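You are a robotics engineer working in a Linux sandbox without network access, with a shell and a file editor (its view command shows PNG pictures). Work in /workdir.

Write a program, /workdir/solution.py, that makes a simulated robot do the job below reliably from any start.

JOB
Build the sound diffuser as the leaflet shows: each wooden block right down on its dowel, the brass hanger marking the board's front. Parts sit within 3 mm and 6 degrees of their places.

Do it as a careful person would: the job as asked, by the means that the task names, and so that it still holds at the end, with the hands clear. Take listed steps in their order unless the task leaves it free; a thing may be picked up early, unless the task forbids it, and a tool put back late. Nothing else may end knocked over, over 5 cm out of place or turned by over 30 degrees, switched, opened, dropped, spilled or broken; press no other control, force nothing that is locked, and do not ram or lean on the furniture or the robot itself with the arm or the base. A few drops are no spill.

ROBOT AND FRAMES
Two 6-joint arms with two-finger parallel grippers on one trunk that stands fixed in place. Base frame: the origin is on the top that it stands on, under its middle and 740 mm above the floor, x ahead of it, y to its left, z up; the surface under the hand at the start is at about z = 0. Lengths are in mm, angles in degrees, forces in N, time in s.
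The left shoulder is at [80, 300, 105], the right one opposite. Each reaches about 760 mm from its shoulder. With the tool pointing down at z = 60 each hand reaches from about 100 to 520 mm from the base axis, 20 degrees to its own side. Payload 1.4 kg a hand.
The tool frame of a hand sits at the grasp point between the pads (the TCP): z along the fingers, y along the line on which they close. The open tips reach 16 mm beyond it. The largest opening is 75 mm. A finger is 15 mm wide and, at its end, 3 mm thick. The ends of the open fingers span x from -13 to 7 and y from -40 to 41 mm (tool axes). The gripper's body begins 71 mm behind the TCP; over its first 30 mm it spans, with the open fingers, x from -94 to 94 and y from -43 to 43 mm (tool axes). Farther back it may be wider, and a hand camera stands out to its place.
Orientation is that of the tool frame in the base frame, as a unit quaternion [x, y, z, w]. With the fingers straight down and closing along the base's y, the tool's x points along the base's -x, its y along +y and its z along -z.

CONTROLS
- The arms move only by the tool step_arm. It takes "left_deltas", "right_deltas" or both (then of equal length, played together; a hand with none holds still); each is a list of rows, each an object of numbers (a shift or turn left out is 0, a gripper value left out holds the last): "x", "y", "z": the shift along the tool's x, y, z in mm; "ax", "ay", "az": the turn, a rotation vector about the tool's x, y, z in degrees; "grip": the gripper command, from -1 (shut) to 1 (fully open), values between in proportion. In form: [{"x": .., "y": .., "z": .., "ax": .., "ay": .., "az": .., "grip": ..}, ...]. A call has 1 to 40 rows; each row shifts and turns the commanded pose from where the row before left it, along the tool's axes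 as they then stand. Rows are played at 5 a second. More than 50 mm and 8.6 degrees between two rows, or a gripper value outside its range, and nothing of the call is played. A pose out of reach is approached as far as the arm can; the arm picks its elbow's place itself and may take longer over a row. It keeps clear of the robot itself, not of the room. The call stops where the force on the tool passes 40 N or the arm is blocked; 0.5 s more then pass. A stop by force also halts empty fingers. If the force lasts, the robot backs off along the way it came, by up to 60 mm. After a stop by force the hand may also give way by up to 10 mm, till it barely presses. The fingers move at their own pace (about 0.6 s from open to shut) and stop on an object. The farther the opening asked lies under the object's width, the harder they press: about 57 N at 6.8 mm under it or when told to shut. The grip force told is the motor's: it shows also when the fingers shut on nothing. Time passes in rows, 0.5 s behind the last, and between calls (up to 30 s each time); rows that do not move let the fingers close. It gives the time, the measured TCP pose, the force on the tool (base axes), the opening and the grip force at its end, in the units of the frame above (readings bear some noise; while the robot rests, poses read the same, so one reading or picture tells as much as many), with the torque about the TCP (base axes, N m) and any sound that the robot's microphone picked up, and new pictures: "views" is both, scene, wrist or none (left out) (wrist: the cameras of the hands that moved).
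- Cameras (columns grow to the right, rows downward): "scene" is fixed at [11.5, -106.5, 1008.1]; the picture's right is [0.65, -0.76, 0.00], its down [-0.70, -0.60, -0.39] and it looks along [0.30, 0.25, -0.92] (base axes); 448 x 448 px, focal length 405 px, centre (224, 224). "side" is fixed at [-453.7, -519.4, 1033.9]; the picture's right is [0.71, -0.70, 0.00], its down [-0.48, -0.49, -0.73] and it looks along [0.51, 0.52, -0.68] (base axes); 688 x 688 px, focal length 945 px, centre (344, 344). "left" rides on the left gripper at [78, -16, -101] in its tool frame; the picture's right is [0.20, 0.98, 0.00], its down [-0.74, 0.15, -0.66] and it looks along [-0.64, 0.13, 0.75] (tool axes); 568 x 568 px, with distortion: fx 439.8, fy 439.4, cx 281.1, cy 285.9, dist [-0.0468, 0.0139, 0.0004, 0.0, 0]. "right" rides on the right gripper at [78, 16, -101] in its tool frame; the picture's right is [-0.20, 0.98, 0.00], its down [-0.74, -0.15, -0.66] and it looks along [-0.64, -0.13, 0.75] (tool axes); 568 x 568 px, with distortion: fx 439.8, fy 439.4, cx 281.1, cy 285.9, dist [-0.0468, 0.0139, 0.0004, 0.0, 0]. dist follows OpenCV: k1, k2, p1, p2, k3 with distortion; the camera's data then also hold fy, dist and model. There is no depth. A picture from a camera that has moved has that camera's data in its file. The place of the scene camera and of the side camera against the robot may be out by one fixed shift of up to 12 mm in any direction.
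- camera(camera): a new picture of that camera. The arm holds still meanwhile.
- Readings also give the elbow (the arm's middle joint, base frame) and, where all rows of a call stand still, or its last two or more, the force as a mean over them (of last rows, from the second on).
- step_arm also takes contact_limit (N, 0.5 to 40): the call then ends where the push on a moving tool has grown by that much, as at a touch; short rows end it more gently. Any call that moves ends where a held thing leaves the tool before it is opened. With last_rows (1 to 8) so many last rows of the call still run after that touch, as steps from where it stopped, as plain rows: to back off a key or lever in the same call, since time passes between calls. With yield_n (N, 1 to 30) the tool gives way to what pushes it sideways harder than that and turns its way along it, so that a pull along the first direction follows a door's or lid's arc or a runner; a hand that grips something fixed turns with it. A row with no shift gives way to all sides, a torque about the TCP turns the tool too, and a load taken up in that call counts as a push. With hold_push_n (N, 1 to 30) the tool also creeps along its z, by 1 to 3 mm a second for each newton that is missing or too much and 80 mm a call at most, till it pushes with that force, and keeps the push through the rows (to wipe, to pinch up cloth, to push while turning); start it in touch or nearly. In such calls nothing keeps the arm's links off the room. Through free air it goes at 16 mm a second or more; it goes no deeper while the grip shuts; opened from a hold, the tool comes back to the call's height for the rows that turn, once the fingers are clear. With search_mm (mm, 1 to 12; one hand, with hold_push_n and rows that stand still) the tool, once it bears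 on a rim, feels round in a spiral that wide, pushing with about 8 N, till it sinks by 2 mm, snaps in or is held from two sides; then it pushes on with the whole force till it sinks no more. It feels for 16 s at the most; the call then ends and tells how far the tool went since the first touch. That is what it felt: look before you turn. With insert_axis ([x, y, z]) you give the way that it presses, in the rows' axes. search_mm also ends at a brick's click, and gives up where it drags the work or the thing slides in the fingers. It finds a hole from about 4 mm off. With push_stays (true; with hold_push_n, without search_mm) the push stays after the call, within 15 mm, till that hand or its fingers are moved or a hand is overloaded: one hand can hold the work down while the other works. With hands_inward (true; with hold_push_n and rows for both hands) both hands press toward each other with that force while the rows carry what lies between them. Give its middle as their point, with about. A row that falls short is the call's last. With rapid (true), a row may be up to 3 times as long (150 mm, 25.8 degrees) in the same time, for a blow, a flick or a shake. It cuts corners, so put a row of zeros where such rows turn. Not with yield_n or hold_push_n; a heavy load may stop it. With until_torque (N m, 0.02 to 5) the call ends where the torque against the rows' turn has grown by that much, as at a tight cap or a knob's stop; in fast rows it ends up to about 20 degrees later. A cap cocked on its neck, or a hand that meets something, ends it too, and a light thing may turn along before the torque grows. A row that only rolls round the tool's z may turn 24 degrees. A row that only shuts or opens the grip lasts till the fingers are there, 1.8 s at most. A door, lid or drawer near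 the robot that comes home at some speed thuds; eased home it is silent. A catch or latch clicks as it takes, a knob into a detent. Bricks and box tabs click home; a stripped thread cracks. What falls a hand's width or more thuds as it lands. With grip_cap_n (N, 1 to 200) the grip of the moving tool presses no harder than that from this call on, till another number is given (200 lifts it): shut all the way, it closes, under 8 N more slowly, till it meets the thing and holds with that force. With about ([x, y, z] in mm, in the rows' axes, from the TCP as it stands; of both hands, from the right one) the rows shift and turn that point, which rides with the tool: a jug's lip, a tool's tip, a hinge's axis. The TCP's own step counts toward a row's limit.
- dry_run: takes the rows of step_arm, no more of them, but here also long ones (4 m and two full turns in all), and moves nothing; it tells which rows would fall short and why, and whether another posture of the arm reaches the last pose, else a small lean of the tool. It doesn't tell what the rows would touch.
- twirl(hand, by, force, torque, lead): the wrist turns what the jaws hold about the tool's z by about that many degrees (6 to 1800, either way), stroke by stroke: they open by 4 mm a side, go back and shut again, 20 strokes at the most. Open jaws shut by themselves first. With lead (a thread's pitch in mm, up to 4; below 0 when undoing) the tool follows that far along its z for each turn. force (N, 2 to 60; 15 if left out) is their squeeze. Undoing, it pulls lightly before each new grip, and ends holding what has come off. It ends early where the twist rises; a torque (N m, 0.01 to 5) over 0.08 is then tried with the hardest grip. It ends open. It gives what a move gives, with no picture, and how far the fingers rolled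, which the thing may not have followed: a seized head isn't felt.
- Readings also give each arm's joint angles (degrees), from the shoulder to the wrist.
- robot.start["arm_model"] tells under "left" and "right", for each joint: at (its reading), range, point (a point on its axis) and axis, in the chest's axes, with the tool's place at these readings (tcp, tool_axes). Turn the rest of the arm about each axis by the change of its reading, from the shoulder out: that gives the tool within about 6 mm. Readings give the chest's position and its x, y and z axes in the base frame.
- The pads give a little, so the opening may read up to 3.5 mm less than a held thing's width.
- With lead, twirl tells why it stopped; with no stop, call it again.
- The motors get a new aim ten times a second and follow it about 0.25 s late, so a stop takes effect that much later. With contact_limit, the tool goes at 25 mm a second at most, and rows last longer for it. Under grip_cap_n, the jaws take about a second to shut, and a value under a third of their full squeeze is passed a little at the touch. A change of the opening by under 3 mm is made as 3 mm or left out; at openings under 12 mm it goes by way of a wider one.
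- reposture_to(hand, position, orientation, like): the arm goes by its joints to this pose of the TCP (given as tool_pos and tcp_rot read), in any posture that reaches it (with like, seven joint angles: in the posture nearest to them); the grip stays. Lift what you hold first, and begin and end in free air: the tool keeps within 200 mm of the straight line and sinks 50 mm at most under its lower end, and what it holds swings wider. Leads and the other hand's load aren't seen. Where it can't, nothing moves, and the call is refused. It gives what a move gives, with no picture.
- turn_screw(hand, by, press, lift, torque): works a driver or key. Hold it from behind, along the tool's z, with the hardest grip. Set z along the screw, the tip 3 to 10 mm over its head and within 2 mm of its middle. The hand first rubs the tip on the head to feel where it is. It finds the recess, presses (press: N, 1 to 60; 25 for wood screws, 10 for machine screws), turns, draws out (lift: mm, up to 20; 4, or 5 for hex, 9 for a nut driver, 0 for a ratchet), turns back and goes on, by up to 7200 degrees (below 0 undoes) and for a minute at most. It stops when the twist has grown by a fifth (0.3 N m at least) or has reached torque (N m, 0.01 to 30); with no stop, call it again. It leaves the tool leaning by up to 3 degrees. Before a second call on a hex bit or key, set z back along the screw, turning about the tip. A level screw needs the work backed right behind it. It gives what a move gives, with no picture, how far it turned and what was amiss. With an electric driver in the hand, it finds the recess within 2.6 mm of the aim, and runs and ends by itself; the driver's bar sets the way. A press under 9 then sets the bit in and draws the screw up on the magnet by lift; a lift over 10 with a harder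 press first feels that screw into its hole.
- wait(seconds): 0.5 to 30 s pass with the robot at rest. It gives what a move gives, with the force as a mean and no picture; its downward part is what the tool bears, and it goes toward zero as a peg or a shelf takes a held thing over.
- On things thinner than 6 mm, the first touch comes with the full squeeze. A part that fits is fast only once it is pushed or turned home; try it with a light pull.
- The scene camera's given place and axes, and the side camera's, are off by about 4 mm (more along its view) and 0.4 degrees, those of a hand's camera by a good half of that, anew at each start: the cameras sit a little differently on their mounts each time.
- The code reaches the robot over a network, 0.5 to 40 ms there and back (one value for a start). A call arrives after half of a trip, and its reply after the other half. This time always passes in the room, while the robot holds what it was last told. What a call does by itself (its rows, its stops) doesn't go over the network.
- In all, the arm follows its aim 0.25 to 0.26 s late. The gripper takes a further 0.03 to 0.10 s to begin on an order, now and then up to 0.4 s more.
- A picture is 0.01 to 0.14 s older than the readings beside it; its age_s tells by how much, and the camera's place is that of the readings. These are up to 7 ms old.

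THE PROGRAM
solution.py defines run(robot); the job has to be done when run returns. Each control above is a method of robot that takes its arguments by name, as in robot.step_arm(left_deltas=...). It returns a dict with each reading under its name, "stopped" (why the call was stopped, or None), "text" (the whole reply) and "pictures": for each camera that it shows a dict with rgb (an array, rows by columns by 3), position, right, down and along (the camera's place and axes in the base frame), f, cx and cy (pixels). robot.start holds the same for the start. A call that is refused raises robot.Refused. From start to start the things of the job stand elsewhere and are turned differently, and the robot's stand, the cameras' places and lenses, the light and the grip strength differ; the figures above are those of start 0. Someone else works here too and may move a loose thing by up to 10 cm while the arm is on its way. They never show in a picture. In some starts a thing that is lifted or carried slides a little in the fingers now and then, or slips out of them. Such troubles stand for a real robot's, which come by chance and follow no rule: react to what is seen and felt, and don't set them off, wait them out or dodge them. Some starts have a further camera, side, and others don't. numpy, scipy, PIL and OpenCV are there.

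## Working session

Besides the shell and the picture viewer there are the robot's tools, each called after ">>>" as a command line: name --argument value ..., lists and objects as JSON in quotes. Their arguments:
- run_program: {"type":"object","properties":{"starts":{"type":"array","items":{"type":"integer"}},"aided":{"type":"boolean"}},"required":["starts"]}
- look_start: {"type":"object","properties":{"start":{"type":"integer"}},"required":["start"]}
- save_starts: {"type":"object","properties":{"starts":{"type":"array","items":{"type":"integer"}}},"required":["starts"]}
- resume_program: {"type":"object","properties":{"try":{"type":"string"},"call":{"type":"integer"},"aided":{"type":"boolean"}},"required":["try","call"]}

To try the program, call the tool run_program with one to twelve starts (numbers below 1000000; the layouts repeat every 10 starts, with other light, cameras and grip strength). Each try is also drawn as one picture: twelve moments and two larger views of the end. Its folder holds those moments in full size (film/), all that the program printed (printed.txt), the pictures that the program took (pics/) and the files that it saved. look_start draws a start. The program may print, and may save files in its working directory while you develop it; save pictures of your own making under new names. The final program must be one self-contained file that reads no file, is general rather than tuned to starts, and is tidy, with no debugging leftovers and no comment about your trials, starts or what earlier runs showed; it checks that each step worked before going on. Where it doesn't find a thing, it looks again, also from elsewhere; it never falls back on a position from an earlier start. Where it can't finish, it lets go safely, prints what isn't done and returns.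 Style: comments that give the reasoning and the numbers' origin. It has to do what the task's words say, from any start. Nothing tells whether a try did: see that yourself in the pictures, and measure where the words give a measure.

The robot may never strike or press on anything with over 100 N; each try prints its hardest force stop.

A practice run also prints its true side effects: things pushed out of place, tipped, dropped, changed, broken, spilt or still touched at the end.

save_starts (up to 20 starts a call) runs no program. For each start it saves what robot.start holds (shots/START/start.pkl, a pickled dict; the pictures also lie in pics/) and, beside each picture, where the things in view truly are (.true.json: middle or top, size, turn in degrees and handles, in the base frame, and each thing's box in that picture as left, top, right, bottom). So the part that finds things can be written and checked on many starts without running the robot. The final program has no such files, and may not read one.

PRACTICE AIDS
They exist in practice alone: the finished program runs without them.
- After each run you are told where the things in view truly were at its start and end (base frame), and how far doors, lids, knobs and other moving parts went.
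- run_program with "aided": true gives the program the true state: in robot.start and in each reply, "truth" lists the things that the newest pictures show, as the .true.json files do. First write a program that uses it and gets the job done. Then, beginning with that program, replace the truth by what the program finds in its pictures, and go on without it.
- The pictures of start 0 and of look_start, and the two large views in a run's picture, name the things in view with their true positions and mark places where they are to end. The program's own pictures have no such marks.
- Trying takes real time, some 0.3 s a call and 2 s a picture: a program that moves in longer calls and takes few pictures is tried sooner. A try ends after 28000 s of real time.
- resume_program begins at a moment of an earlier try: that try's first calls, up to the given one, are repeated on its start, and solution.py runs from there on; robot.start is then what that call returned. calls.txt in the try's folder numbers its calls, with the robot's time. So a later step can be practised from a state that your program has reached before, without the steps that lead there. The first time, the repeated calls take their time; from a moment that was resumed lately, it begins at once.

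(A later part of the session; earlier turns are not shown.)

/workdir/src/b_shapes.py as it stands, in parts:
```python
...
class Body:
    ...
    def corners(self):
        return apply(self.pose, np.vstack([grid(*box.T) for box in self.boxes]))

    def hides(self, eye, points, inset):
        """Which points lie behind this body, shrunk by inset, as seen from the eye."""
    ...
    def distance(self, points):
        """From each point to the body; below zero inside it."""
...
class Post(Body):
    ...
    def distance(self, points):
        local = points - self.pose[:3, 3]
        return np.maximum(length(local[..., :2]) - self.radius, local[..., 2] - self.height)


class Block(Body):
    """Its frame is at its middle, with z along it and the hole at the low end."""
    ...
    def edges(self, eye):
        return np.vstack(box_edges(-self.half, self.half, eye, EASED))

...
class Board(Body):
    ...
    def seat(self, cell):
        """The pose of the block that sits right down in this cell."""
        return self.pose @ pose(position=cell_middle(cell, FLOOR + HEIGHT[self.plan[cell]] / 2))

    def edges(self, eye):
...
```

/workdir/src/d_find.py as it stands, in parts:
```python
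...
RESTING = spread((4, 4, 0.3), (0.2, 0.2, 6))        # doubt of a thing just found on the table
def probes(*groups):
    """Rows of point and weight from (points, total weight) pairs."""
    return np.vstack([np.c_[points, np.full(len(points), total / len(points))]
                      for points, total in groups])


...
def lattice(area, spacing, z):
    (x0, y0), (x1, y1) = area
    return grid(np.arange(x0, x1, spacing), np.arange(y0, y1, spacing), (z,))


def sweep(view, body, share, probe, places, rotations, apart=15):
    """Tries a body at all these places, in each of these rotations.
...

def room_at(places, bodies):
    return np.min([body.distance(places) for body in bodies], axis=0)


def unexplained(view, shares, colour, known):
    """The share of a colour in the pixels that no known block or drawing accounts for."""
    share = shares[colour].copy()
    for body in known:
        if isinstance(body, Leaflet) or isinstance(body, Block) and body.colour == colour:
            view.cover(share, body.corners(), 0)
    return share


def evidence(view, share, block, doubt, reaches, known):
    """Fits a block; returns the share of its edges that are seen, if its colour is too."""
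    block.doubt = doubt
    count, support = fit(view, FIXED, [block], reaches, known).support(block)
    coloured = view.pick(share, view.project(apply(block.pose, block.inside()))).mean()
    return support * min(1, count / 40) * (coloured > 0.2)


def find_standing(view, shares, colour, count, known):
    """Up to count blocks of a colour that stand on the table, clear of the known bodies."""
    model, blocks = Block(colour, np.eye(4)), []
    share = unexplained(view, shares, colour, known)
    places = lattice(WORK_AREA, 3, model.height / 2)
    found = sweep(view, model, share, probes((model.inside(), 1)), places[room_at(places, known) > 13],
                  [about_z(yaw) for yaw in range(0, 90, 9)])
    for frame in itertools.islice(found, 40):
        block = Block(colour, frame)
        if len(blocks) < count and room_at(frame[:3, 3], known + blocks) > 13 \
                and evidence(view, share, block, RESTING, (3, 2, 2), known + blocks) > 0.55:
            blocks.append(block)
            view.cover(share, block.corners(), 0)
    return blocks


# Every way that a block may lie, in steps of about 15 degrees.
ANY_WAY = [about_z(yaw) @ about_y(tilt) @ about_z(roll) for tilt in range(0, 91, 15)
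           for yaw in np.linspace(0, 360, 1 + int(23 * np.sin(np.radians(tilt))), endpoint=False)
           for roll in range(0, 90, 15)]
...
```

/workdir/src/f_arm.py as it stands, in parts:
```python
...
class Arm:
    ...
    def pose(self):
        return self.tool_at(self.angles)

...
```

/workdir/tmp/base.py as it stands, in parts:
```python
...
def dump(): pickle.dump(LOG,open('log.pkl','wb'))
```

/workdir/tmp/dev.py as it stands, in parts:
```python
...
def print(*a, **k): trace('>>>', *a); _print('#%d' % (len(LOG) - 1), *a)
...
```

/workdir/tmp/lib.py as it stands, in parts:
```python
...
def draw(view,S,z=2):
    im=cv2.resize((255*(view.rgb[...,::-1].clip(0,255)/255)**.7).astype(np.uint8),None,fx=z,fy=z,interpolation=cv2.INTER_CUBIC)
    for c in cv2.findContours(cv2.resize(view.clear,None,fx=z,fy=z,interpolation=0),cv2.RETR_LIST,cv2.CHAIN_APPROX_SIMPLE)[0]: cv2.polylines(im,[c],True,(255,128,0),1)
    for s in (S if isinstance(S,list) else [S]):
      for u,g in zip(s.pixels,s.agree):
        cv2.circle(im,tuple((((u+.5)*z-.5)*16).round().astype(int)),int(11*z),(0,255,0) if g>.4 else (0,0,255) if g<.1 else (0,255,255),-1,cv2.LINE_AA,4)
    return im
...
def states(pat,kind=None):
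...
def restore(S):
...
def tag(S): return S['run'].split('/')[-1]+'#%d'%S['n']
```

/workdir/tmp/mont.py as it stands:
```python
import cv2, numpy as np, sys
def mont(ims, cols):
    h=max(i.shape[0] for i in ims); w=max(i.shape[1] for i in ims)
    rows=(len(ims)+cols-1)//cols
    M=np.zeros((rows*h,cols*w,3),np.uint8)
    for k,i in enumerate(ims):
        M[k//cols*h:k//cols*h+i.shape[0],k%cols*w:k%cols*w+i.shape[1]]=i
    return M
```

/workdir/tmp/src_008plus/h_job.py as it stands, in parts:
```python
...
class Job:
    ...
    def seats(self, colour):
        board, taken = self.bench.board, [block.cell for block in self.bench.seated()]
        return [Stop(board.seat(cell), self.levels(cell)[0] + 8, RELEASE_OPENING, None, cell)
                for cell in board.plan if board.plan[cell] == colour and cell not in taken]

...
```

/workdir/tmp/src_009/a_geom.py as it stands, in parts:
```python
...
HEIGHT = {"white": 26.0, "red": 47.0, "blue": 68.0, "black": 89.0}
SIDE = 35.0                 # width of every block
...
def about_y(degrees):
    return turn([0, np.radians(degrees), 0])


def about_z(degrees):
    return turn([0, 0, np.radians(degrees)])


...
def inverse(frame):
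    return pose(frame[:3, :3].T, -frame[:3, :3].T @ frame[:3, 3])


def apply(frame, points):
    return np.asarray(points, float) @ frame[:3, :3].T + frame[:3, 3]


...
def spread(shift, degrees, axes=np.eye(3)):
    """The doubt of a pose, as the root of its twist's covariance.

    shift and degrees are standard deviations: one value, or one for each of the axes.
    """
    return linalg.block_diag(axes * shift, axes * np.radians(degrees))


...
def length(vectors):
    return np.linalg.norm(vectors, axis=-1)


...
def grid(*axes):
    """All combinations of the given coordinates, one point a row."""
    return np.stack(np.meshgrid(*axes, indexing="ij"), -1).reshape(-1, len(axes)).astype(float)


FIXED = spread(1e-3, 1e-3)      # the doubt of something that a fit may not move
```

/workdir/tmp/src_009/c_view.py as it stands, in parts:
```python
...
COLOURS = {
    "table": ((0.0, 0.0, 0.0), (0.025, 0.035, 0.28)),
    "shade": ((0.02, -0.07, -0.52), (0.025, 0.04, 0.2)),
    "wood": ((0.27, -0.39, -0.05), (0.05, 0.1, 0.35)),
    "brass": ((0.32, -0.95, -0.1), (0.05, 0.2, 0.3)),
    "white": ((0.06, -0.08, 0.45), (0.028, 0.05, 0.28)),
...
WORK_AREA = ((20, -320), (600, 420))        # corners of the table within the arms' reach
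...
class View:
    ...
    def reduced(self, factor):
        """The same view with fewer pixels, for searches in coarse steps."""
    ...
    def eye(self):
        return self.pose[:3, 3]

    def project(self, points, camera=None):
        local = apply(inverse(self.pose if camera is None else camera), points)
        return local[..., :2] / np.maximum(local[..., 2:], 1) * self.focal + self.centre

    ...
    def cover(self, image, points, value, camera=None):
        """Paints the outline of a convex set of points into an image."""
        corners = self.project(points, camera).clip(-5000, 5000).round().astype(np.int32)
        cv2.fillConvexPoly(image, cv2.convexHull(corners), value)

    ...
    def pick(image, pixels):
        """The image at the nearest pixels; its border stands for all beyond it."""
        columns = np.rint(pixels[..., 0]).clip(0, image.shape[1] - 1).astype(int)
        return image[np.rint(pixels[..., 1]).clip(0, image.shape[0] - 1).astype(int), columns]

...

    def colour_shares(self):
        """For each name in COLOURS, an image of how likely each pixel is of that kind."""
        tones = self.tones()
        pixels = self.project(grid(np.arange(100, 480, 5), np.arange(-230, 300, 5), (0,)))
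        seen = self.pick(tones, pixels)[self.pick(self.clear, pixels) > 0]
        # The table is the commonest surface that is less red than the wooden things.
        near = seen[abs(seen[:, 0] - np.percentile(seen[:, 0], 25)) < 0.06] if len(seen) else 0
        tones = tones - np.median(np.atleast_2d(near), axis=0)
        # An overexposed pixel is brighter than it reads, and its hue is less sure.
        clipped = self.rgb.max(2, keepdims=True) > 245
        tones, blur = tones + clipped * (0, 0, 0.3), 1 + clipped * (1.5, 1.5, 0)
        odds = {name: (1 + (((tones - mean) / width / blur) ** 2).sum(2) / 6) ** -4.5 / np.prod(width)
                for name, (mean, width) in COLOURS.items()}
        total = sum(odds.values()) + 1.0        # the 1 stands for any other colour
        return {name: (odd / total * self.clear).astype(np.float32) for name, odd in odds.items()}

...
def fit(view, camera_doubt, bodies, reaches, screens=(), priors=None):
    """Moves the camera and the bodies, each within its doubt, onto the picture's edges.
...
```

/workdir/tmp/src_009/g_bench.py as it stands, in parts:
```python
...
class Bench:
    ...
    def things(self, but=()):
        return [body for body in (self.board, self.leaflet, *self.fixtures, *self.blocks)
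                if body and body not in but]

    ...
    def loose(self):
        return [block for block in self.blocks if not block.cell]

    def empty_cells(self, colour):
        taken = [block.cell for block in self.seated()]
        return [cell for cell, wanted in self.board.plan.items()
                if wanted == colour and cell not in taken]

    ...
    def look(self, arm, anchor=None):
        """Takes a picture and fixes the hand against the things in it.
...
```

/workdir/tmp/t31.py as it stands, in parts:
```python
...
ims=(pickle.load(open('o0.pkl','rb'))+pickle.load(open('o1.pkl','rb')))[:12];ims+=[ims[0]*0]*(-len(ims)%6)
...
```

```bash
cd /workdir && cat src/i_job.py tmp/dev.py tmp/lib.py
```

```text
# --------------------------------------------------------------------------------------
# Doing the job
# --------------------------------------------------------------------------------------
TOUCH = 18.0                # N; the joints' friction alone reads as up to 15
NUDGES = np.array([(0, 0, 0), (0, 0, 0), (1, 0, 0), (-1, 0, 0), (0, 1, 0), (0, -1, 0)])
MOST_STEPS, MOST_TROUBLES = 90, 25      # an undisturbed build takes about 20 steps


class Job:
    def __init__(self, robot):
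        self.robot, self.bench = robot, Bench(robot)
        self.arms, self.planner = self.bench.arms, Planner(self.bench)
        self.active = None      # the arm that is at work

    # ----- getting about -----
    def ceiling(self):
        """The height of the tallest thing that the hands may pass over."""
        tops = [block.corners()[:, 2].max() for block in self.bench.blocks]
        # A block whose place is not known may be on the board, on its dowel's top at worst.
        return max(tops + [HEIGHT["black"] + DOWEL_TOP * (not self.bench.all_found())])

    def travel(self, arm, goal, opening=None):
        """Up over everything, across by the joints, and down to the goal."""
        skin = arm.skin()

        def room(angles):
            return self.bench.clearance(apply(arm.tool_at(angles), skin))

        def climb(tool, floor):
            poses = [tool]
            while (lack := floor - apply(poses[-1], skin)[:, 2].min()) > 1:
                poses.append(arm.leaned_into_reach(raised(poses[-1], min(20, lack))))
            return [arm.angles_for(tool) for tool in poses]

        # If the trunk or the leaflet is in the direct way, go by the middle of the arm's reach.
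        middle = pose(leaning(-20 * arm.sign, 5), (300, 200 * arm.sign, 150))
        for detours, margin in itertools.product(([], [middle]), (14, 29, 44)):
            floor = self.ceiling() + margin
            up, down = climb(arm.pose, floor), climb(goal, floor)[::-1]
            corners = [up[-1], *[climb(tool, floor)[-1] for tool in detours], down[0]]
            across = [angles for first, last in zip(corners, corners[1:]) for angles in
                      np.linspace(first, last, 2 + int(abs(last - first).max() / 0.08))[1:]]
            if min(map(room, across)) > min(10, room(up[-1]), room(down[0])) - 1:
                break
        else:
            raise Trouble("there is no free way")
        arm.parked = False
        stopped = arm.follow([*up, *across, *down[1:]], opening=opening)
        if stopped:
            raise Trouble(f"the arm was {stopped}")

    def park(self, arm):
        """Out to its own side, clear of the other arm and of the fixed camera's sight."""
        if not arm.parked:
            self.travel(arm, pose(leaning(25 * arm.sign, 5), (280, 400 * arm.sign, 155)))
            arm.parked = True

    def take_turn(self, arm):
        """Only one arm is over the work at a time."""
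        for other in self.arms:
            if other is not arm:
                self.park(other)
        self.active = arm

    def look_down_on(self, arm, place, yaw, lean, height):
        """Brings a place on the table to the middle of the hand's picture."""
        back = about_z(yaw * arm.sign) @ (40 + 2.2 * lean, 0, 0)
        position = np.append((place - back)[:2], self.ceiling() + height)
        self.travel(arm, arm.leaned_into_reach(pose(leaning(yaw * arm.sign, lean), position)))

    # ----- finding and calibrating -----
    def views(self):
        """Pictures of the table from one place after another."""
        for arm in self.arms:
            self.park(arm)
        scene = self.bench.overview("scene")
        self.bench.check(scene)
        yield scene
        if "side" in self.robot.start["pictures"]:
            yield self.bench.overview("side")
        for arm in self.arms:
            self.take_turn(arm)
            for x, y, yaw in ((330, 60, -45), (450, 120, -20), (200, 120, -60), (380, 300, 0)):
                self.look_down_on(arm, np.array([x, y * arm.sign, 0]), yaw, 15, 70)
                yield self.bench.look(arm)

    def survey(self):
        for view in self.views():
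            self.bench.search(view)
            if self.bench.all_found():
                return
        if not (self.bench.board_found and self.bench.leaflet):
            raise Trouble("the board or the leaflet is not found")

    def calibrate(self, arm):
        """Looks at the board with the hand turned three ways; more if a look fails."""
        self.take_turn(arm)
        good = 0
        for yaw, lean, height in ((-45, 10, 60), (0, 10, 45), (-90, 5, 45),
                                  (-25, 20, 70), (-65, 15, 50), (20, 5, 55)):
            self.look_down_on(arm, self.bench.board.pose[:3, 3], yaw, lean, height)
            try:
                self.bench.look(arm, self.bench.board)
            except Trouble:
                continue
            arm.calibrated, good = True, good + 1
            if good == 3:
                return
        arm.uncalibrate()
        raise Trouble(f"the {arm.side} hand does not see the board")

    # ----- handling -----
    def pick(self, arm, grasp, source):
        bench, block = self.bench, source.block
        block.pose, known = source.frame, len(bench.blocks)
        self.travel(arm, raised(block.pose @ grasp, source.lift), APPROACH_OPENING)
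        for _ in range(3):
            bench.look(arm, block)
            goal = block.pose @ grasp
            if block.cell or within(raised(goal, source.lift), arm.pose, 10, 5):
                break
            arm.line(raised(goal, source.lift))
        bench.check(bench.overview("scene"))
        if block.cell or len(bench.blocks) < known or not bench.board_found:
            raise Trouble("things are not as they were")   # a moved one may be in the hand's way

        arm.settle(raised(goal, source.lift - HOVER + 6), 2.5)
        if arm.line(goal, contact_limit=TOUCH) or not arm.settle(goal, 1.5, 4):
            raise Trouble("the fingers met something on the way down")
        bench.blocks.remove(block)
        arm.grip(0)
        if abs(arm.opening - SIDE + 1) > 3:     # the pads give by about 1 mm
            raise Trouble("the fingers did not close on the block")
        arm.load, arm.grasp = block, inverse(arm.pose) @ block.pose
        arm.grasp[1, 3] = 0                     # the fingers have centred it

    def withdraw(self, arm):
        """Slowly straight up, if the hand or its load is down among the seated blocks."""
        points = apply(arm.pose, arm.skin())
        tops = [block.corners()[:, 2].max() for block in self.bench.seated()
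                if block.distance(points).min() < 5]
        if self.bench.board.distance(points).min() < DOWEL:
            tops.append(DOWEL_TOP)
        if tops and max(tops) + 8 > points[:, 2].min():
            arm.line(raised(arm.pose, max(tops) + 8 - points[:, 2].min()), speed=10)

    def release(self, arm, frame):
        """Lets go of the block, which is at this pose, and checks that it stays there."""
        block, arm.load = arm.load, None
        block.pose = frame
        self.bench.blocks.append(block)
        arm.grip(RELEASE_OPENING)
        tips = apply(arm.pose, TIP)[:, 2].min()
        arm.line(raised(arm.pose, block.corners()[:, 2].max() + 15 - tips))
        self.bench.look(arm, block)

    def set_down(self, arm, frame):
        self.withdraw(arm)
        self.travel(arm, raised(frame, HOVER) @ inverse(arm.grasp))
        self.bench.look(arm)
        arm.settle(raised(frame, 5) @ inverse(arm.grasp), 3)
        arm.press(frame @ inverse(arm.grasp), (4, 12), -1.5)
        self.release(arm, shifted(frame, twist_between(arm.pose @ arm.grasp, frame)[:3] * (1, 1, 0)))

    def seat(self, arm, cell, frame):
        """Lowers the block past each neighbour's top and the dowel's tip, and presses it home."""
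        bench, block, board = self.bench, arm.load, self.bench.board
        quarter = next(quarter for quarter in quarters(np.eye(4))
                       if within(board.seat(cell) @ quarter, frame, np.inf, 45))
        to_foot = pose(position=(0, 0, -block.height / 2))

        def tool_for(level, above, nudge=0):
            shift = self.planner.berth(block, cell, level) + nudge + (0, 0, level + above)
            return shifted(board.seat(cell) @ quarter, shift) @ inverse(arm.grasp)

        def line_up(level, nudge):
            # The hole's chamfer takes up about 1.5 mm.
            arm.settle(tool_for(level, 5, nudge), 0.8 if level == DOWEL else 1.2, 3, arm.grasp @ to_foot)

        levels = self.planner.levels(cell)
        self.travel(arm, tool_for(levels[0], 14))
        bench.look(arm, board)
        seen_from = arm.pose[2, 3]
        for level in levels:
            for attempt, nudge in enumerate(NUDGES):
                line_up(level, nudge)
                if attempt or seen_from - arm.pose[2, 3] > 25:      # errors grow with the way
                    bench.look(arm, board)
                    seen_from = arm.pose[2, 3]
                    line_up(level, nudge)
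                if arm.press(tool_for(level, 0, nudge), (8, 14), 3):
                    break
            else:
                raise Trouble("the block does not go in")
        arm.press(tool_for(0, 0), (5, 12, 20), -0.8)
        if (arm.pose @ arm.grasp)[2, 3] - board.seat(cell)[2, 3] > 3:
            raise Trouble("the block does not go right down")
        self.release(arm, board.seat(cell) @ quarter)

    def put_aside(self, arm):
        """Stands the held block on the table, so that it can be taken anew."""
        self.planner.least_room = 2.5
        for spot in self.bench.free_spots():
            stop = self.planner.best_stop(arm, inverse(arm.grasp), [Planner.stand(arm.load, spot)])
            if stop:
                return self.set_down(arm, stop.frame)
        raise Trouble("there is no room to put the block down")

    def free_hands(self):
        """Ends whatever a trouble broke off: nothing held, and the hands out of the work."""
        for arm in self.arms:
            if arm.load:
                self.put_aside(arm)
            elif arm.shut:
                arm.grip(arm.opening + 12)
            self.withdraw(arm)
            self.park(arm)

    # ----- the whole job -----
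    def step(self, troubled):
        """Does the next thing that is needed; returns whether the job is done."""
        bench = self.bench
        if troubled:
            self.free_hands()
        colour = next((colour for colour in HEIGHT if bench.empty_cells(colour)), None)
        if troubled or not colour or not bench.all_found():
            self.survey()
            colour = next((colour for colour in HEIGHT if bench.empty_cells(colour)), None)
            if not colour:
                return True
        for arm in self.arms:
            if not arm.calibrated:
                self.calibrate(arm)
        move = self.planner.next_move(colour)
        self.take_turn(move.arm)
        self.pick(move.arm, move.grasp, move.source)
        if move.target.cell:
            self.seat(move.arm, move.target.cell, move.target.frame)
        else:
            self.set_down(move.arm, move.target.frame)
        return False

    def build(self):
        in_a_row, troubles = 0, 0
        for _ in range(MOST_STEPS):
            try:
                if self.step(in_a_row > 0):
                    return
                in_a_row = 0
            except (Trouble, self.robot.Refused) as trouble:
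                print("Looking again:", trouble)
                in_a_row, troubles = in_a_row + 1, troubles + 1
                if troubles == MOST_TROUBLES:
                    return
                if self.active:
                    self.planner.failures.append((self.active, self.active.pose))
                    if in_a_row % 4 == 0:       # the fault may lie in what the arm has learnt
                        self.active.uncalibrate()

    def finish(self):
        """Leaves the hands empty and clear, and says what is not done."""
        for _ in range(3):
            try:
                self.free_hands()
                break
            except (Trouble, self.robot.Refused) as trouble:
                print("Clearing the hands:", trouble)
        missing = [f"{len(self.bench.empty_cells(colour))} {colour}" for colour in HEIGHT
                   if self.bench.empty_cells(colour)]
        if not self.bench.board.plan:
            print("Not done: the leaflet could not be read, so no block was placed.")
        elif missing:
            print("Not done: blocks still to be placed:", ", ".join(missing))
        else:
            print("Done: every block is on its dowel.")


def run(robot):
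    job = Job(robot)
    try:
        job.build()
    finally:
        job.finish()

# ======== development hooks ========
import pickle, time, traceback, os
np.set_printoptions(precision=1, suppress=True, linewidth=200)
LOG = []; FITS = []; STATES = []; NOTES = []
def deg(t): return t * [1, 1, 1, 57.3, 57.3, 57.3]
def draw(view, S, z=1):
    im = cv2.resize((255*(view.rgb[..., ::-1].clip(0, 255)/255)**.7).astype(np.uint8), None, fx=z, fy=z, interpolation=cv2.INTER_CUBIC)
    for c in cv2.findContours(cv2.resize(view.clear, None, fx=z, fy=z, interpolation=0), cv2.RETR_LIST, cv2.CHAIN_APPROX_SIMPLE)[0]: cv2.polylines(im, [c], True, (255, 128, 0), 1)
    for s in S:
        for u, g in zip(s.pixels, s.agree):
            cv2.circle(im, tuple((((u+.5)*z-.5)*16).round().astype(int)), int(14*z), (0, 255, 0) if g > .4 else (0, 0, 255) if g < .1 else (0, 255, 255), -1, cv2.LINE_AA, 4)
    return im
_print = print; OUT = open('trace.txt', 'w')
def trace(*a): _print(*a, file=OUT, flush=True)
def print(*a, **k): trace('>>>', *a); _print('#%d' % (len(LOG) - 1), *a)
class Spy:
    def __init__(s, robot): s.r = robot; s.start = robot.start; s.Refused = robot.Refused; s.n = 0; s.truth = robot.start.get('truth'); LOG.append(('start', {}, robot.start))
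    def __getattr__(s, name):
        def call(**kw):
            s.n += 1; r = getattr(s.r, name)(**kw); LOG.append((name, kw, {k: v for k, v in r.items() if k != 'pictures'}))
            if r.get('truth'): s.truth = r['truth']
            if name == 'step_arm':
                for side in ('left', 'right'):
                    if side + '_deltas' in kw:
                        extra = [k for k, v in r.items() if not k.startswith(('left_', 'right_', 'chest', 'stopped')) and k not in ('text', 'time', 'truth', 'pictures') and 'joints allow' not in k]
                        trace('  #%d t%.1f %s n%d' % (s.n, r['time'], side[0], len(kw[side + '_deltas'])), np.array(r[side + '_tool_pos']), 'F', np.array(r[side + '_contact_force']), 'w', r[side + '_gripper_width'], {k: v for k, v in kw.items() if 'deltas' not in k} or '', (r['stopped'] or '')[:70], extra or '')
            return r
        return call
def wrap(cls, name):
    def deco(f):
        old = getattr(cls, name); setattr(cls, name, lambda self, *a, **k: f(old, self, *a, **k))
    return deco
_fit = fit
def fit(view, *a, **k):
    s = _fit(view, *a, **k); FITS.append(s); return s
def state(b, kind, arm=None, anchor=None):
    STATES.append(dict(n=b.robot.n, kind=kind, side=arm and arm.side, anchor='board' if anchor is b.board else None if anchor is None else b.blocks.index(anchor),
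        arms=[dict({k: copy.deepcopy(getattr(a, k)) for k in ('errors', 'covariance', 'residual', 'reading', 'opening', 'grasp', 'mount', 'mount_support', 'calibrated')}, load=a.load and a.load.colour) for a in b.arms],
        board=b.board.pose.copy(), found=b.board_found, plan=b.board.plan, leaflet=b.leaflet and b.leaflet.pose.copy(), blocks=[(k.colour, k.pose.copy(), k.cell, k.quarter) for k in b.blocks]))
def name(b): return b.colour + str(b.cell or b.pose[:3, 3].round())
@wrap(Bench, 'align')
def _(old, self, arm, view, bodies):
    load = [s for s in FITS if s.bodies == [arm.load]]; FITS.clear(); p = arm.pose; S = old(self, arm, view, bodies); self.last = S
    load = sorted(load, key=lambda s: -s.support(arm.load)[1])[:1]
    trace('  #%d look %d %.2f fits %d' % (self.robot.n, *S.support(*bodies), len(FITS)), 'jump', deg(twist_between(arm.pose, p)),
          *(('load %d %.2f' % load[0].support(arm.load), deg(twist_between(arm.grasp, pose(DOWN)))) if load else ()), *['LOST ' + name(b) for b in bodies[1:] if b not in self.blocks])
    cv2.imwrite('look%03d.jpg' % self.robot.n, draw(view, [S] + load)); FITS.clear(); return S
@wrap(Bench, 'look')
def _(old, self, arm, anchor=None):
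    state(self, 'look', arm, anchor); FITS.clear(); was = anchor and anchor.pose
    try: return old(self, arm, anchor)
    finally:
        if isinstance(anchor, Block): trace('     anchor', name(anchor), '%d %.2f' % self.last.support(anchor), deg(twist_between(anchor.pose, was)))
@wrap(Bench, 'check')
def _(old, self, view):
    state(self, 'check'); FITS.clear(); was = list(self.blocks); old(self, view)
    trace('  #%d check' % self.robot.n, ' '.join('%s%d/%.2f' % (getattr(s.bodies[0], 'colour', 'B__')[2], *s.support(*s.bodies)) for s in FITS), *['LOST ' + name(b) for b in was if b not in self.blocks], '' if self.board_found else 'NO BOARD')
    cv2.imwrite('look%03d.jpg' % self.robot.n, draw(view, FITS, 2))
@wrap(Bench, 'search')
def _(old, self, view):
    state(self, 'search'); was = list(self.blocks); t = time.process_time(); old(self, view)
    trace('  #%d search %.1fs' % (self.robot.n, time.process_time() - t), [name(b) + ('' if b.pose[2, 2] > .9 else 'L') for b in self.blocks if b not in was], 'all' if self.all_found() else 'LACKING')
@wrap(Arm, 'press')
def _(old, self, goal, depths, sunk):
    before = twist_between(self.pose, goal); r = old(self, goal, depths, sunk); trace('     press', depths, r, deg(before), deg(twist_between(self.pose, goal))); return r
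@wrap(Planner, 'next_move')
def _(old, self, colour):
    state(self.bench, 'plan'); t = time.process_time(); m = old(self, colour)
    trace('MOVE', name(m.source.block), m.arm.side, 'lean %.0f lift %.0f ease %.0f %.0f' % (np.degrees(np.arctan2(m.grasp[0, 2], -m.grasp[2, 2])), m.source.lift, m.source.ease, m.target.ease), m.target.cell or m.target.frame[:3, 3], 'cpu %.1f' % (time.process_time() - t)); return m
_run = run
def run(robot):
    try: _run(Spy(robot))
    except Exception: print(traceback.format_exc())
    finally: pickle.dump(LOG, open('log.pkl', 'wb')); pickle.dump(STATES, open('states.pkl', 'wb'))
import glob,pickle,json,time,sys
sys.path.insert(0,'/workdir/tmp')
exec(compile('\n'.join(open(f).read() for f in sorted(glob.glob('/workdir/src/[a-z]_*.py'))),'src','exec'))
from mont import mont
np.set_printoptions(precision=2,suppress=True,linewidth=200)
def draw(view,S,z=2):
    im=cv2.resize((255*(view.rgb[...,::-1].clip(0,255)/255)**.7).astype(np.uint8),None,fx=z,fy=z,interpolation=cv2.INTER_CUBIC)
    for c in cv2.findContours(cv2.resize(view.clear,None,fx=z,fy=z,interpolation=0),cv2.RETR_LIST,cv2.CHAIN_APPROX_SIMPLE)[0]: cv2.polylines(im,[c],True,(255,128,0),1)
    for s in (S if isinstance(S,list) else [S]):
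      for u,g in zip(s.pixels,s.agree):
        cv2.circle(im,tuple((((u+.5)*z-.5)*16).round().astype(int)),int(11*z),(0,255,0) if g>.4 else (0,0,255) if g<.1 else (0,255,255),-1,cv2.LINE_AA,4)
    return im
def truth_bodies(th):
    b=[t for t in th if 'board' in t['name']][0];R=about_z(b['yaw']+90)
    out=[Board(pose(R,np.array(b['centre'])*[1,1,0]+R@[11,0,0]))]
    out[0].plan=TRUEPLAN
    for t in th:
        if 'block' in t['name']:
            c=t['name'].split()[0];out.append(Block(c,pose(about_z(t['yaw']),[*t['centre'][:2],t['centre'][2] if t['foot_top_z'][0]>1 else HEIGHT[c]/2])))
    return out
TRUEPLAN={(r,c):dict(K='black',R='red',B='blue',W='white')[ch] for r,row in enumerate(['KRBW','WB.K','RKWB','.WBR']) for c,ch in enumerate(row) if ch!='.'}
def load_pic(f):
    j=json.load(open(f[:-3]+'json'));j['rgb']=cv2.imread(f)[...,::-1].copy();return j
_starts={}
def snaps(pat='*'):
    return [S for f in sorted(glob.glob(f'/workdir/tmp/snaps/{pat}.pkl')) for S in pickle.load(open(f,'rb'))]
def start_of(run):
    if run not in _starts:
        _starts.clear();_starts[run]=pickle.load(open(run+'/log.pkl','rb'))[0][2]
    return _starts[run]
def states(pat,kind=None):
    out=[]
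    for d in sorted(glob.glob(f'/workdir/runs/{pat}')):
        fs={}
        calls=[k for k,(n,_,_) in enumerate(pickle.load(open(d+'/log.pkl','rb'))) if n=='camera']
        q=sorted([f for f in glob.glob(d+'/pics/*.png') if '/000_' not in f],key=lambda f:int(f.split('/')[-1].split('_')[0]))
        fs=dict(zip(calls,q))
        for S in pickle.load(open(d+'/states.pkl','rb')):
            S['run']=d;S['n']+=S['kind']=='look';S['file']=fs.get(S['n'])
            if kind in (None,S['kind']): out.append(S)
    return out
def restore(S):
    class R:
        start=start_of(S['run'])
        def camera(s,camera): return {'pictures':{camera:load_pic(S['file'])}}
    b=Bench(R());arm=b.arms[S['side']=='right']
    b.board=Board(S['board']);b.board.plan=S['plan'];b.leaflet=S['leaflet'] is not None and Leaflet(S['leaflet']) or None;b.board_found=S.get('found',True)
    for c,p,cell,q in S['blocks']:
        k=Block(c,p);b.blocks.append(k)
        if cell: k.cell,k.base,k.quarter=cell,b.board,q
    anchor=b.board if S['anchor']=='board' else None if S['anchor'] is None else b.blocks[S['anchor']]
    if 'arms' in S:
        for a,d in zip(b.arms,S['arms']):
            for k,v in d.items(): setattr(a,k,v)
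            if a.load: a.load=Block(a.load,a.pose@a.grasp)
    else:
        for k,v in S['arm'].items(): setattr(arm,k,v)
        if S['load'] is not None: arm.load=b.blocks.pop(S['load'])
    return b,arm,anchor
def deg(t): return t*[1,1,1,57.3,57.3,57.3]
def tag(S): return S['run'].split('/')[-1]+'#%d'%S['n']
```

```bash
cd /workdir && cat tmp/t30.py tmp/t31.py tmp/t23.py; ls runs | tail -40
```

```text
# any-pose search on hand views: forget one well-seen block and seek it again
from lib import *
SS=states('009*','look');rng=np.random.default_rng(int(sys.argv[1]));res=[];ims=[]
for k in rng.permutation(len(SS))[:int(sys.argv[2])]:
    S=SS[k]
    if any(a['load'] for a in S['arms']): continue
    b,arm,an=restore(S);al=b.align;got=[];b.align=lambda *a:(got.append(al(*a)),got[0])[1];b.search=lambda v:None
    try: v=b.look(arm,None)
    except Trouble: continue
    full=lambda x:len(x.edges(apply(inverse(x.pose),v.eye)))
    c=[x for x in b.loose() if x in got[0].bodies and got[0].support(x)[0]>.7*full(x) and got[0].support(x)[1]>.5]
    if not c: continue
    x=c[rng.integers(len(c))];t=time.time();ghost=find_anyhow(v,x.colour,b.things(),[]) if rng.random()<.4 else None
    b.blocks.remove(x);t=time.time();f=find_anyhow(v,x.colour,b.things(),[]);t=time.time()-t
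    e=None if f is None else length(f.corners()[:,None]-x.corners()).min(1).max()
    res.append(e is not None and e<3)
    if not res[-1] or ghost:
        print(tag(S),x.colour,e,'%.1fs'%t,'dist %.0f'%length(v.eye-x.pose[:3,3]),'GHOST' if ghost else '',flush=True);y=ghost or f or x
        im=draw(v,fit(v,FIXED,[y],(2,),b.things()),1);cv2.circle(im,tuple(v.project(x.pose[:3,3]).astype(int)),5,(255,0,255),-1)
        sh=v.colour_shares()[x.colour];ims.append(cv2.resize(np.vstack([im[:400],cv2.cvtColor((sh[:400]*255).astype(np.uint8),cv2.COLOR_GRAY2BGR)]),None,fx=.5,fy=.5))
print(sum(res),len(res));pickle.dump(ims,open(f'o{int(sys.argv[1])%2}.pkl','wb'))
import pickle,cv2,numpy as np
ims=(pickle.load(open('o0.pkl','rb'))+pickle.load(open('o1.pkl','rb')))[:12];ims+=[ims[0]*0]*(-len(ims)%6)
cv2.imwrite('a.png',np.vstack([np.hstack(ims[k:k+6]) for k in range(0,len(ims),6)]))
# whole survey on the first parked scene picture of each run
from lib import *
for d in sorted(glob.glob('/workdir/runs/'+sys.argv[1])):
    L=pickle.load(open(d+'/log.pkl','rb'));f=sorted(glob.glob(d+'/pics/*scene.png'))[1]
    class R:
        start=L[0][2]
        def camera(s,camera): return {'pictures':{camera:load_pic(f)}}
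    b=Bench(R())
    for a in b.arms: a.note(L[2][2])
    t=time.time();v=b.overview('scene');b.search(v)
    T=truth_bodies(L[3][2]['truth']);e=twist_between(b.board.pose,T[0].pose)
    err=[min(length(k.pose[:2,3]-e[:2]-x.pose[:2,3]) for x in T[1:] if x.colour==k.colour) for k in b.blocks]
    n=len(b.blocks);b.check(v)
    print(d[-10:],bool(b.all_found()),n,len(T)-1,'%.1fs'%(time.time()-t),'maxerr %.1f'%max(err),[b.lacking(c) for c in HEIGHT])
    if d.endswith(sys.argv[2]): cv2.imwrite('a.png',draw(v,[fit(v,FIXED,[b.board]+b.blocks,(2,))],2))
002_start0
003_start8
006_start8
007_start1
007_start2
007_start3
007_start4
008_start0
008_start10
008_start11
008_start12
008_start13
008_start14
008_start15
008_start5
008_start6
008_start7
008_start8
008_start9
009_start10
009_start11
009_start15
009_start22
009_start23
009_start24
009_start27
009_start29
009_start30
009_start5
009_start6
009_start8
```

View /workdir/tmp/a.png

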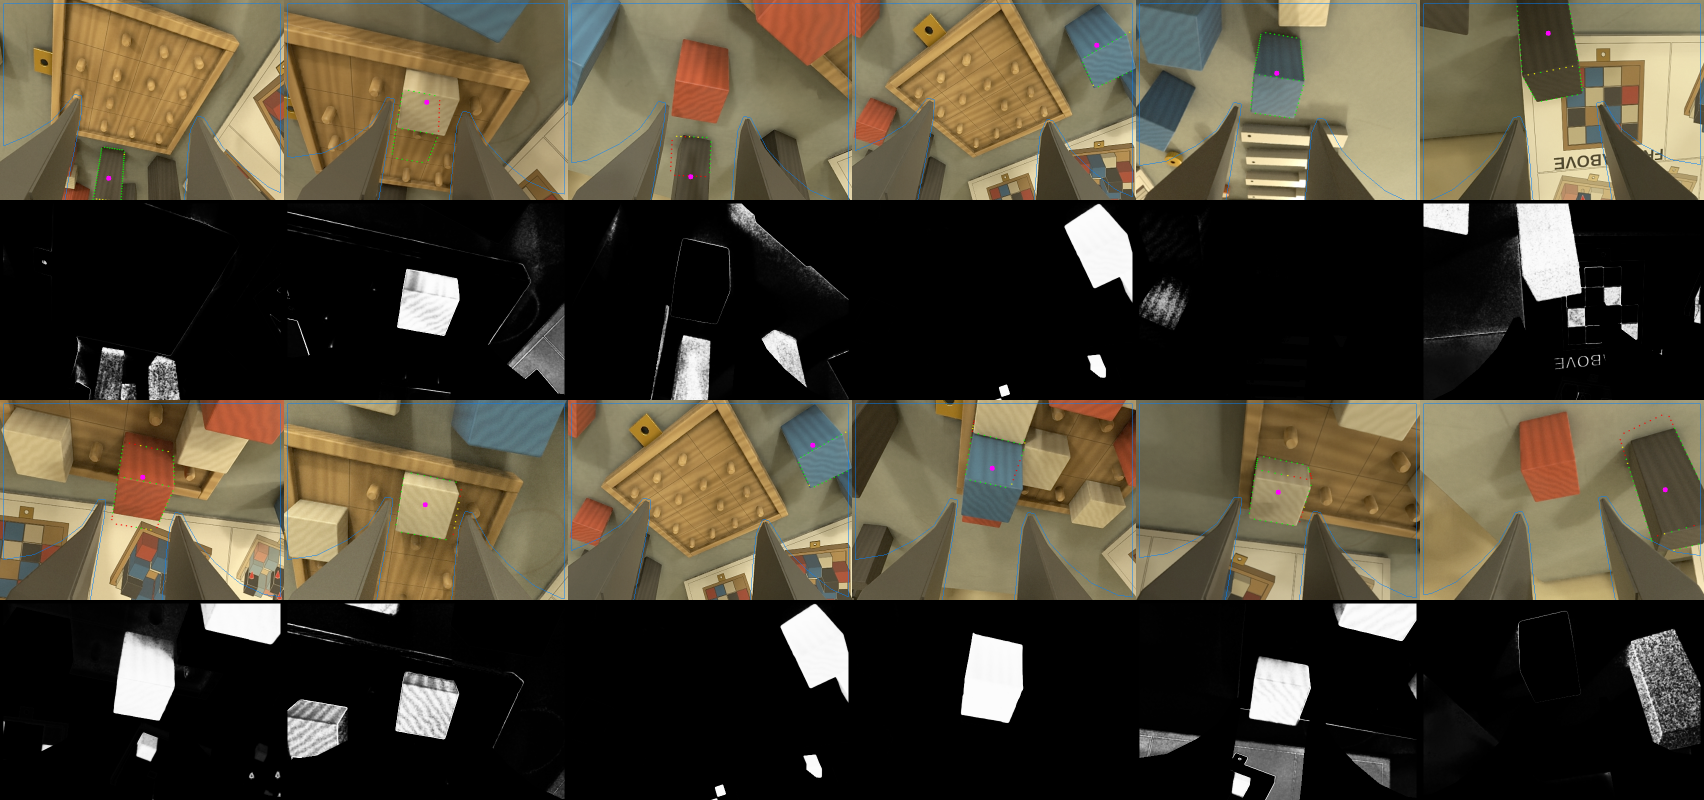

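```bash
cd /workdir && python3 - <<'EOF'
import re
s=open('src/d_find.py').read()
i=s.index('def room_at(')
s=s[:i]+'''def room_at(places, bodies):
    return np.min([body.distance(places) for body in bodies], axis=0)


STANDING = [about_z(yaw) for yaw in range(0, 90, 9)]
LYING = [about_z(yaw) @ about_y(90) for yaw in range(0, 180, 6)]
ANY_WAY = [about_z(yaw) @ about_y(tilt) @ about_z(roll) for tilt in range(0, 91, 15)
           for yaw in np.linspace(0, 360, 1 + int(23 * np.sin(np.radians(tilt))), endpoint=False)
           for roll in range(0, 90, 15)]


class Quest:
    """The search in one picture for blocks of a colour, other than the known bodies."""

    def __init__(self, view, colour, known):
        self.view, self.colour, self.known = view, colour, []
        self.share = view.colour_shares(known)[colour]
        for body in known:
            self.explain(body)

    def explain(self, body):
        self.known.append(body)
        if isinstance(body, Leaflet) or isinstance(body, Block) and body.colour == self.colour:
            self.view.cover(self.share, body.corners(), 0)

    def guesses(self, rotations, apart):
        """Likely poses with these rotations, the best first."""
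        view, model = self.view, Block(self.colour, np.eye(4))
        heights = [model.height / 2] if rotations is STANDING else \\
            [SIDE / 2] if rotations is LYING else range(18, 130, 14)
        places = np.vstack([lattice(WORK_AREA, 3, z) for z in heights])
        # A block's middle shows well inside its colour, and is not far from what it rests on.
        inner = cv2.blur(self.share * view.clear, [round(25 * view.focal[0] / view.eye[2])] * 2)
        inner = view.pick(inner * view.clear, view.project(places))
        room = np.minimum(room_at(places, self.known), places[:, 2] + 1)
        inner *= (room > 11) & (room < length(model.half))
        likeliest = np.argsort(-inner)[:min(np.sum(inner > 0.15), 10 ** 6 // len(rotations))]
        return sweep(view, model, self.share, probes((model.inside(), 1)), places[likeliest],
                     rotations, apart)

    def evidence(self, block, doubt, reaches):
        """Fits a block; returns the share of its edges that are seen, if its colour is too."""
        view, block.doubt = self.view, doubt
        count, support = fit(view, FIXED, [block], reaches, self.known).support(block)
        inside = apply(block.pose, block.inside())
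        if room_at(inside, self.known).min() < -2 or inside[:, 2].min() < 0:
            return 0
        hidden = np.any([body.hides(view.eye, inside, 0) for body in self.known], axis=0)
        pixels = view.project(inside[~hidden])
        coloured = view.pick(self.share, pixels)[view.pick(view.clear, pixels) > 0] > 0.15
        return support * min(1, count / 40) * coloured.sum() / max(10, len(coloured))


def find_standing(view, colour, count, known):
    """Up to count blocks of a colour that stand on the table."""
    quest, blocks = Quest(view, colour, known), []
    for frame in itertools.islice(quest.guesses(STANDING, 15), 40):
        block = Block(colour, frame)
        if len(blocks) < count and quest.evidence(block, RESTING, (3, 2, 2)) > 0.45:
            blocks.append(block)
            quest.explain(block)
    return blocks


def find_anyhow(view, colour, known, seats):
    """A block of a colour in a hand's picture, however it lies; None if there is none."""
    fine, coarse = Quest(view, colour, known), Quest(view.reduced(3), colour, known)
    best, found = 0.5, None
    # A free pose can bend to suit stray edges, so it has to do better than a resting one.
    for way, count, doubt, handicap in ((None, 4, RESTING, 0), (STANDING, 6, RESTING, 0),
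                                        (LYING, 6, RESTING, 0), (ANY_WAY, 30, spread(10, 10), 0.1)):
        for frame in itertools.islice(coarse.guesses(way, 6) if way else seats, count):
            block = Block(colour, frame)
            if coarse.evidence(block, doubt, (5, 4, 3, 2, 2)) > 0.25:
                score = fine.evidence(block, doubt / 2, (5, 3, 2, 2)) - handicap
                if score > best:
                    best, found = score, block
        if best > 0.75:
            break
    return found
'''
open('src/d_find.py','w').write(s)
s=open('src/c_view.py').read()
old=s[s.index('    def colour_shares(self):'):s.index('        # The table is the commonest')]
new='''    def colour_shares(self, known=()):
        """For each name in COLOURS, an image of how likely each pixel is of that kind."""
        tones, bare = self.tones(), self.clear.copy()
        for body in known:
            if body.boxes:
                self.cover(bare, body.corners(), 0)
        pixels = self.project(grid(np.arange(100, 480, 5), np.arange(-230, 300, 5), (0,)))
        seen = self.pick(tones, pixels)[self.pick(bare, pixels) > 0]
'''
s=s.replace(old,new)
open('src/c_view.py','w').write(s)
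EOF
cat > tmp/t30.py <<'EOF'
# any-pose search on hand views: forget one well-seen block and seek it again
from lib import *
SS=states('009*','look');rng=np.random.default_rng(int(sys.argv[1]));res=[];ims=[];T=[]
for k in rng.permutation(len(SS))[:int(sys.argv[2])]:
    S=SS[k]
    if any(a['load'] for a in S['arms']): continue
    b,arm,an=restore(S);al=b.align;got=[];b.align=lambda *a:(got.append(al(*a)),got[0])[1];b.search=lambda v:None
    try: v=b.look(arm,None)
    except Trouble: continue
    full=lambda x:len(x.edges(apply(inverse(x.pose),v.eye)))
    c=[x for x in b.loose() if x in got[0].bodies and got[0].support(x)[0]>.7*full(x) and got[0].support(x)[1]>.5]
    if not c: continue
    x=c[rng.integers(len(c))];t=time.time();seats=lambda:[b.board.seat(c) for c in b.empty_cells(x.colour)] if len(sys.argv)<4 else []
    ghost=find_anyhow(v,x.colour,b.things(),seats()) if rng.random()<.4 else None
    b.blocks.remove(x);t=time.time();f=find_anyhow(v,x.colour,b.things(),seats());t=time.time()-t;T.append(t)
    e=None if f is None else length(f.corners()[:,None]-x.corners()).min(1).max()
    res.append(e is not None and e<3)
    if not res[-1] or ghost:
        print(tag(S),x.colour,e,'%.1fs'%t,'dist %.0f'%length(v.eye-x.pose[:3,3]),'GHOST' if ghost else '',flush=True);y=ghost or f or x
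        im=draw(v,fit(v,FIXED,[y],(2,),b.things()),1);cv2.circle(im,tuple(v.project(x.pose[:3,3]).astype(int)),5,(255,0,255),-1)
        sh=v.colour_shares(b.things())[x.colour];ims.append(cv2.resize(np.vstack([im[:400],cv2.cvtColor((sh[:400]*255).astype(np.uint8),cv2.COLOR_GRAY2BGR)]),None,fx=.5,fy=.5))
print(sum(res),len(res),np.mean(T));pickle.dump(ims,open(f'o{int(sys.argv[1])%2}.pkl','wb'))
EOF
cd tmp; rm -f a.png; export OMP_NUM_THREADS=1; (timeout 560 python3 t30.py 0 90 > o0.txt 2>&1 &) ; timeout 560 python3 t30.py 1 90 > o1.txt 2>&1; sleep 15; cat o0.txt o1.txt; python3 t31.py
```

```text
009_start30#14 blue None 22.1s dist 297 
009_start11#14 blue 44.01575574812429 24.7s dist 327 
009_start30#329 black None 10.3s dist 180 
009_start8#154 blue None 2.2s dist 209 
009_start8#127 black None 19.1s dist 278 
009_start29#190 blue None 1.9s dist 188 
29 33 6.092265605926514
```

```bash
cd /workdir/tmp; sleep 30; cat o0.txt; python3 t31.py
```

```text
009_start30#14 blue None 22.1s dist 297 
009_start11#14 blue 44.01575574812429 24.7s dist 327 
34 36 7.006281760003832
```

View /workdir/tmp/a.png

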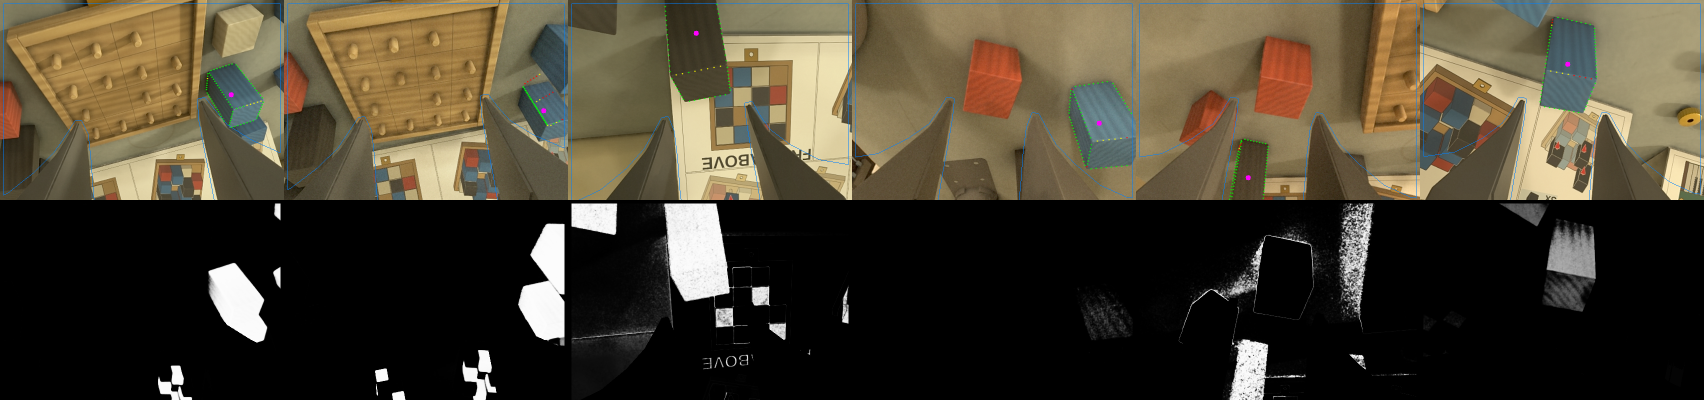

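```bash
cd /workdir/tmp; cat > t32.py <<'EOF'
# tones of known blocks in hand views, relative to the table estimate
from lib import *
SS=states('009*','look');rng=np.random.default_rng(int(sys.argv[1]));D={c:[] for c in HEIGHT};TT=[]
for k in rng.permutation(len(SS))[:int(sys.argv[2])]:
    S=SS[k]
    if any(a['load'] for a in S['arms']): continue
    b,arm,an=restore(S);al=b.align;got=[];b.align=lambda *a:(got.append(al(*a)),got[0])[1];b.search=lambda v:None
    try: v=b.look(arm,None)
    except Trouble: continue
    tones,bare=v.tones(),v.clear.copy()
    for body in b.things():
        if body.boxes: v.cover(bare,body.corners(),0)
    px=v.project(grid(np.arange(100,480,5),np.arange(-230,300,5),(0,)));seen=v.pick(tones,px)[v.pick(bare,px)>0]
    if len(seen)<1: print('none');continue
    near=seen[abs(seen[:,0]-np.percentile(seen[:,0],25))<.06];t=np.median(near,0);TT.append((S['run'][-7:],S['side'],len(seen),t))
    for x in b.blocks:
        if x in got[0].bodies and got[0].support(x)[0]>30 and got[0].support(x)[1]>.5:
            P=apply(x.pose,x.inside());P=P[~np.any([o.hides(v.eye,P,-2) for o in b.things([x])],0)];px=v.project(P);px=px[v.pick(v.clear,px)>0]
            D[x.colour]+=[(S['run'][-7:],S['side'],*(q-t)) for q in v.pick(tones,px)]
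pickle.dump((D,TT),open(f'o{int(sys.argv[1])%2}.pkl','wb'))
EOF
export OMP_NUM_THREADS=1; (python3 t32.py 0 200 &) ; python3 t32.py 1 200; sleep 8; python3 - <<'EOF'
import pickle,numpy as np
np.set_printoptions(precision=2,suppress=True,linewidth=200)
A=[pickle.load(open(f'o{k}.pkl','rb')) for k in (0,1)]
for c in A[0][0]:
    d=A[0][0][c]+A[1][0][c];X=np.array([r[2:] for r in d]);print(c,len(X));print(np.percentile(X,[2,16,50,84,98],axis=0).T)
T=A[0][1]+A[1][1]
for key in sorted({t[:2] for t in T}):
    X=np.array([t[3] for t in T if t[:2]==key]);b=np.array([r[2:] for r in A[0][0]['blue']+A[1][0]['blue'] if r[:2]==key])
    print(key,len(X),np.median(X,0),X.std(0),'blue',np.median(b,0) if len(b) else '')
EOF
```

```text
white 3873
[[ 0.04  0.06  0.07  0.1   0.16]
 [-0.21 -0.12 -0.07 -0.04  0.01]
 [-0.54  0.01  0.4   0.61  0.88]]
red 2919
[[ 0.64  0.8   0.86  0.91  0.95]
 [-0.42 -0.3  -0.23 -0.18 -0.07]
 [-1.68 -1.12 -0.7  -0.46 -0.24]]
blue 4930
[[-0.49 -0.45 -0.39 -0.3  -0.14]
 [ 0.26  0.37  0.47  0.5   0.54]
 [-1.75 -0.98 -0.39 -0.08  0.14]]
black 2631
[[ 0.03  0.05  0.07  0.09  0.14]
 [-0.19 -0.09 -0.01  0.03  0.08]
 [-1.6  -1.2  -0.84 -0.59 -0.37]]
('_start5', 'left') 13 [ 0.06 -0.35  4.76] [0.   0.01 0.16] blue [-0.4   0.45 -0.41]
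('_start5', 'right') 9 [ 0.06 -0.32  4.95] [0.01 0.01 0.22] blue [-0.31  0.35 -1.15]
('_start6', 'left') 8 [ 0.09 -0.4   4.56] [0.   0.01 0.14] blue [-0.39  0.46 -0.51]
('_start6', 'right') 9 [-0.01 -0.35  4.43] [0.01 0.02 0.11] blue [-0.41  0.49 -0.22]
('_start8', 'left') 11 [ 0.17 -0.45  4.65] [0.01 0.01 0.12] blue [-0.39  0.47 -0.32]
('_start8', 'right') 7 [ 0.12 -0.39  4.53] [0.   0.02 0.17] blue [-0.38  0.49 -0.42]
('start10', 'left') 18 [ 0.1  -0.37  4.54] [0.   0.02 0.17] blue [-0.4   0.46 -0.39]
('start10', 'right') 6 [ 0.11 -0.39  4.53] [0.   0.01 0.13] blue [-0.41  0.49 -0.24]
('start11', 'left') 7 [ 0.17 -0.45  4.66] [0.   0.01 0.13] blue [-0.39  0.49 -0.23]
('start11', 'right') 3 [ 0.07 -0.37  4.44] [0.   0.02 0.18] blue [-0.37  0.45 -0.33]
('start15', 'left') 14 [ 0.11 -0.37  4.74] [0.01 0.01 0.17] blue [-0.4   0.46 -0.42]
('start15', 'right') 2 [ 0.07 -0.32  4.65] [0.01 0.03 0.22] blue [-0.37  0.47 -0.2 ]
('start22', 'left') 9 [ 0.08 -0.38  4.67] [0.01 0.03 0.2 ] blue [-0.4   0.46 -0.32]
('start22', 'right') 2 [ 0.12 -0.41  4.45] [0.01 0.01 0.04] blue 
('start23', 'left') 11 [ 0.1  -0.38  4.78] [0.01 0.01 0.11] blue [-0.38  0.47 -0.46]
('start23', 'right') 3 [ 0.09 -0.38  4.68] [0.01 0.01 0.1 ] blue [-0.41  0.47 -0.57]
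('start24', 'left') 24 [ 0.06 -0.36  4.38] [0.01 0.02 0.17] blue [-0.41  0.47 -0.37]
('start24', 'right') 8 [ 0.11 -0.37  4.54] [0.01 0.03 0.24] blue [-0.32  0.34 -1.06]
('start27', 'left') 17 [ 0.08 -0.39  4.58] [0.   0.01 0.15] blue [-0.42  0.48 -0.28]
('start27', 'right') 8 [ 0.07 -0.4   4.7 ] [0.01 0.02 0.16] blue [-0.41  0.48 -0.24]
('start29', 'left') 12 [ 0.11 -0.41  4.41] [0.01 0.02 0.15] blue [-0.39  0.48 -0.25]
('start29', 'right') 4 [ 0.12 -0.4   4.43] [0.01 0.03 0.04] blue [-0.31  0.44 -0.49]
('start30', 'left') 60 [ 0.06 -0.37  4.85] [0.   0.01 0.14] blue [-0.39  0.47 -0.29]
('start30', 'right') 3 [ 0.06 -0.38  4.57] [0.   0.01 0.07] blue [-0.44  0.5  -0.29]
```

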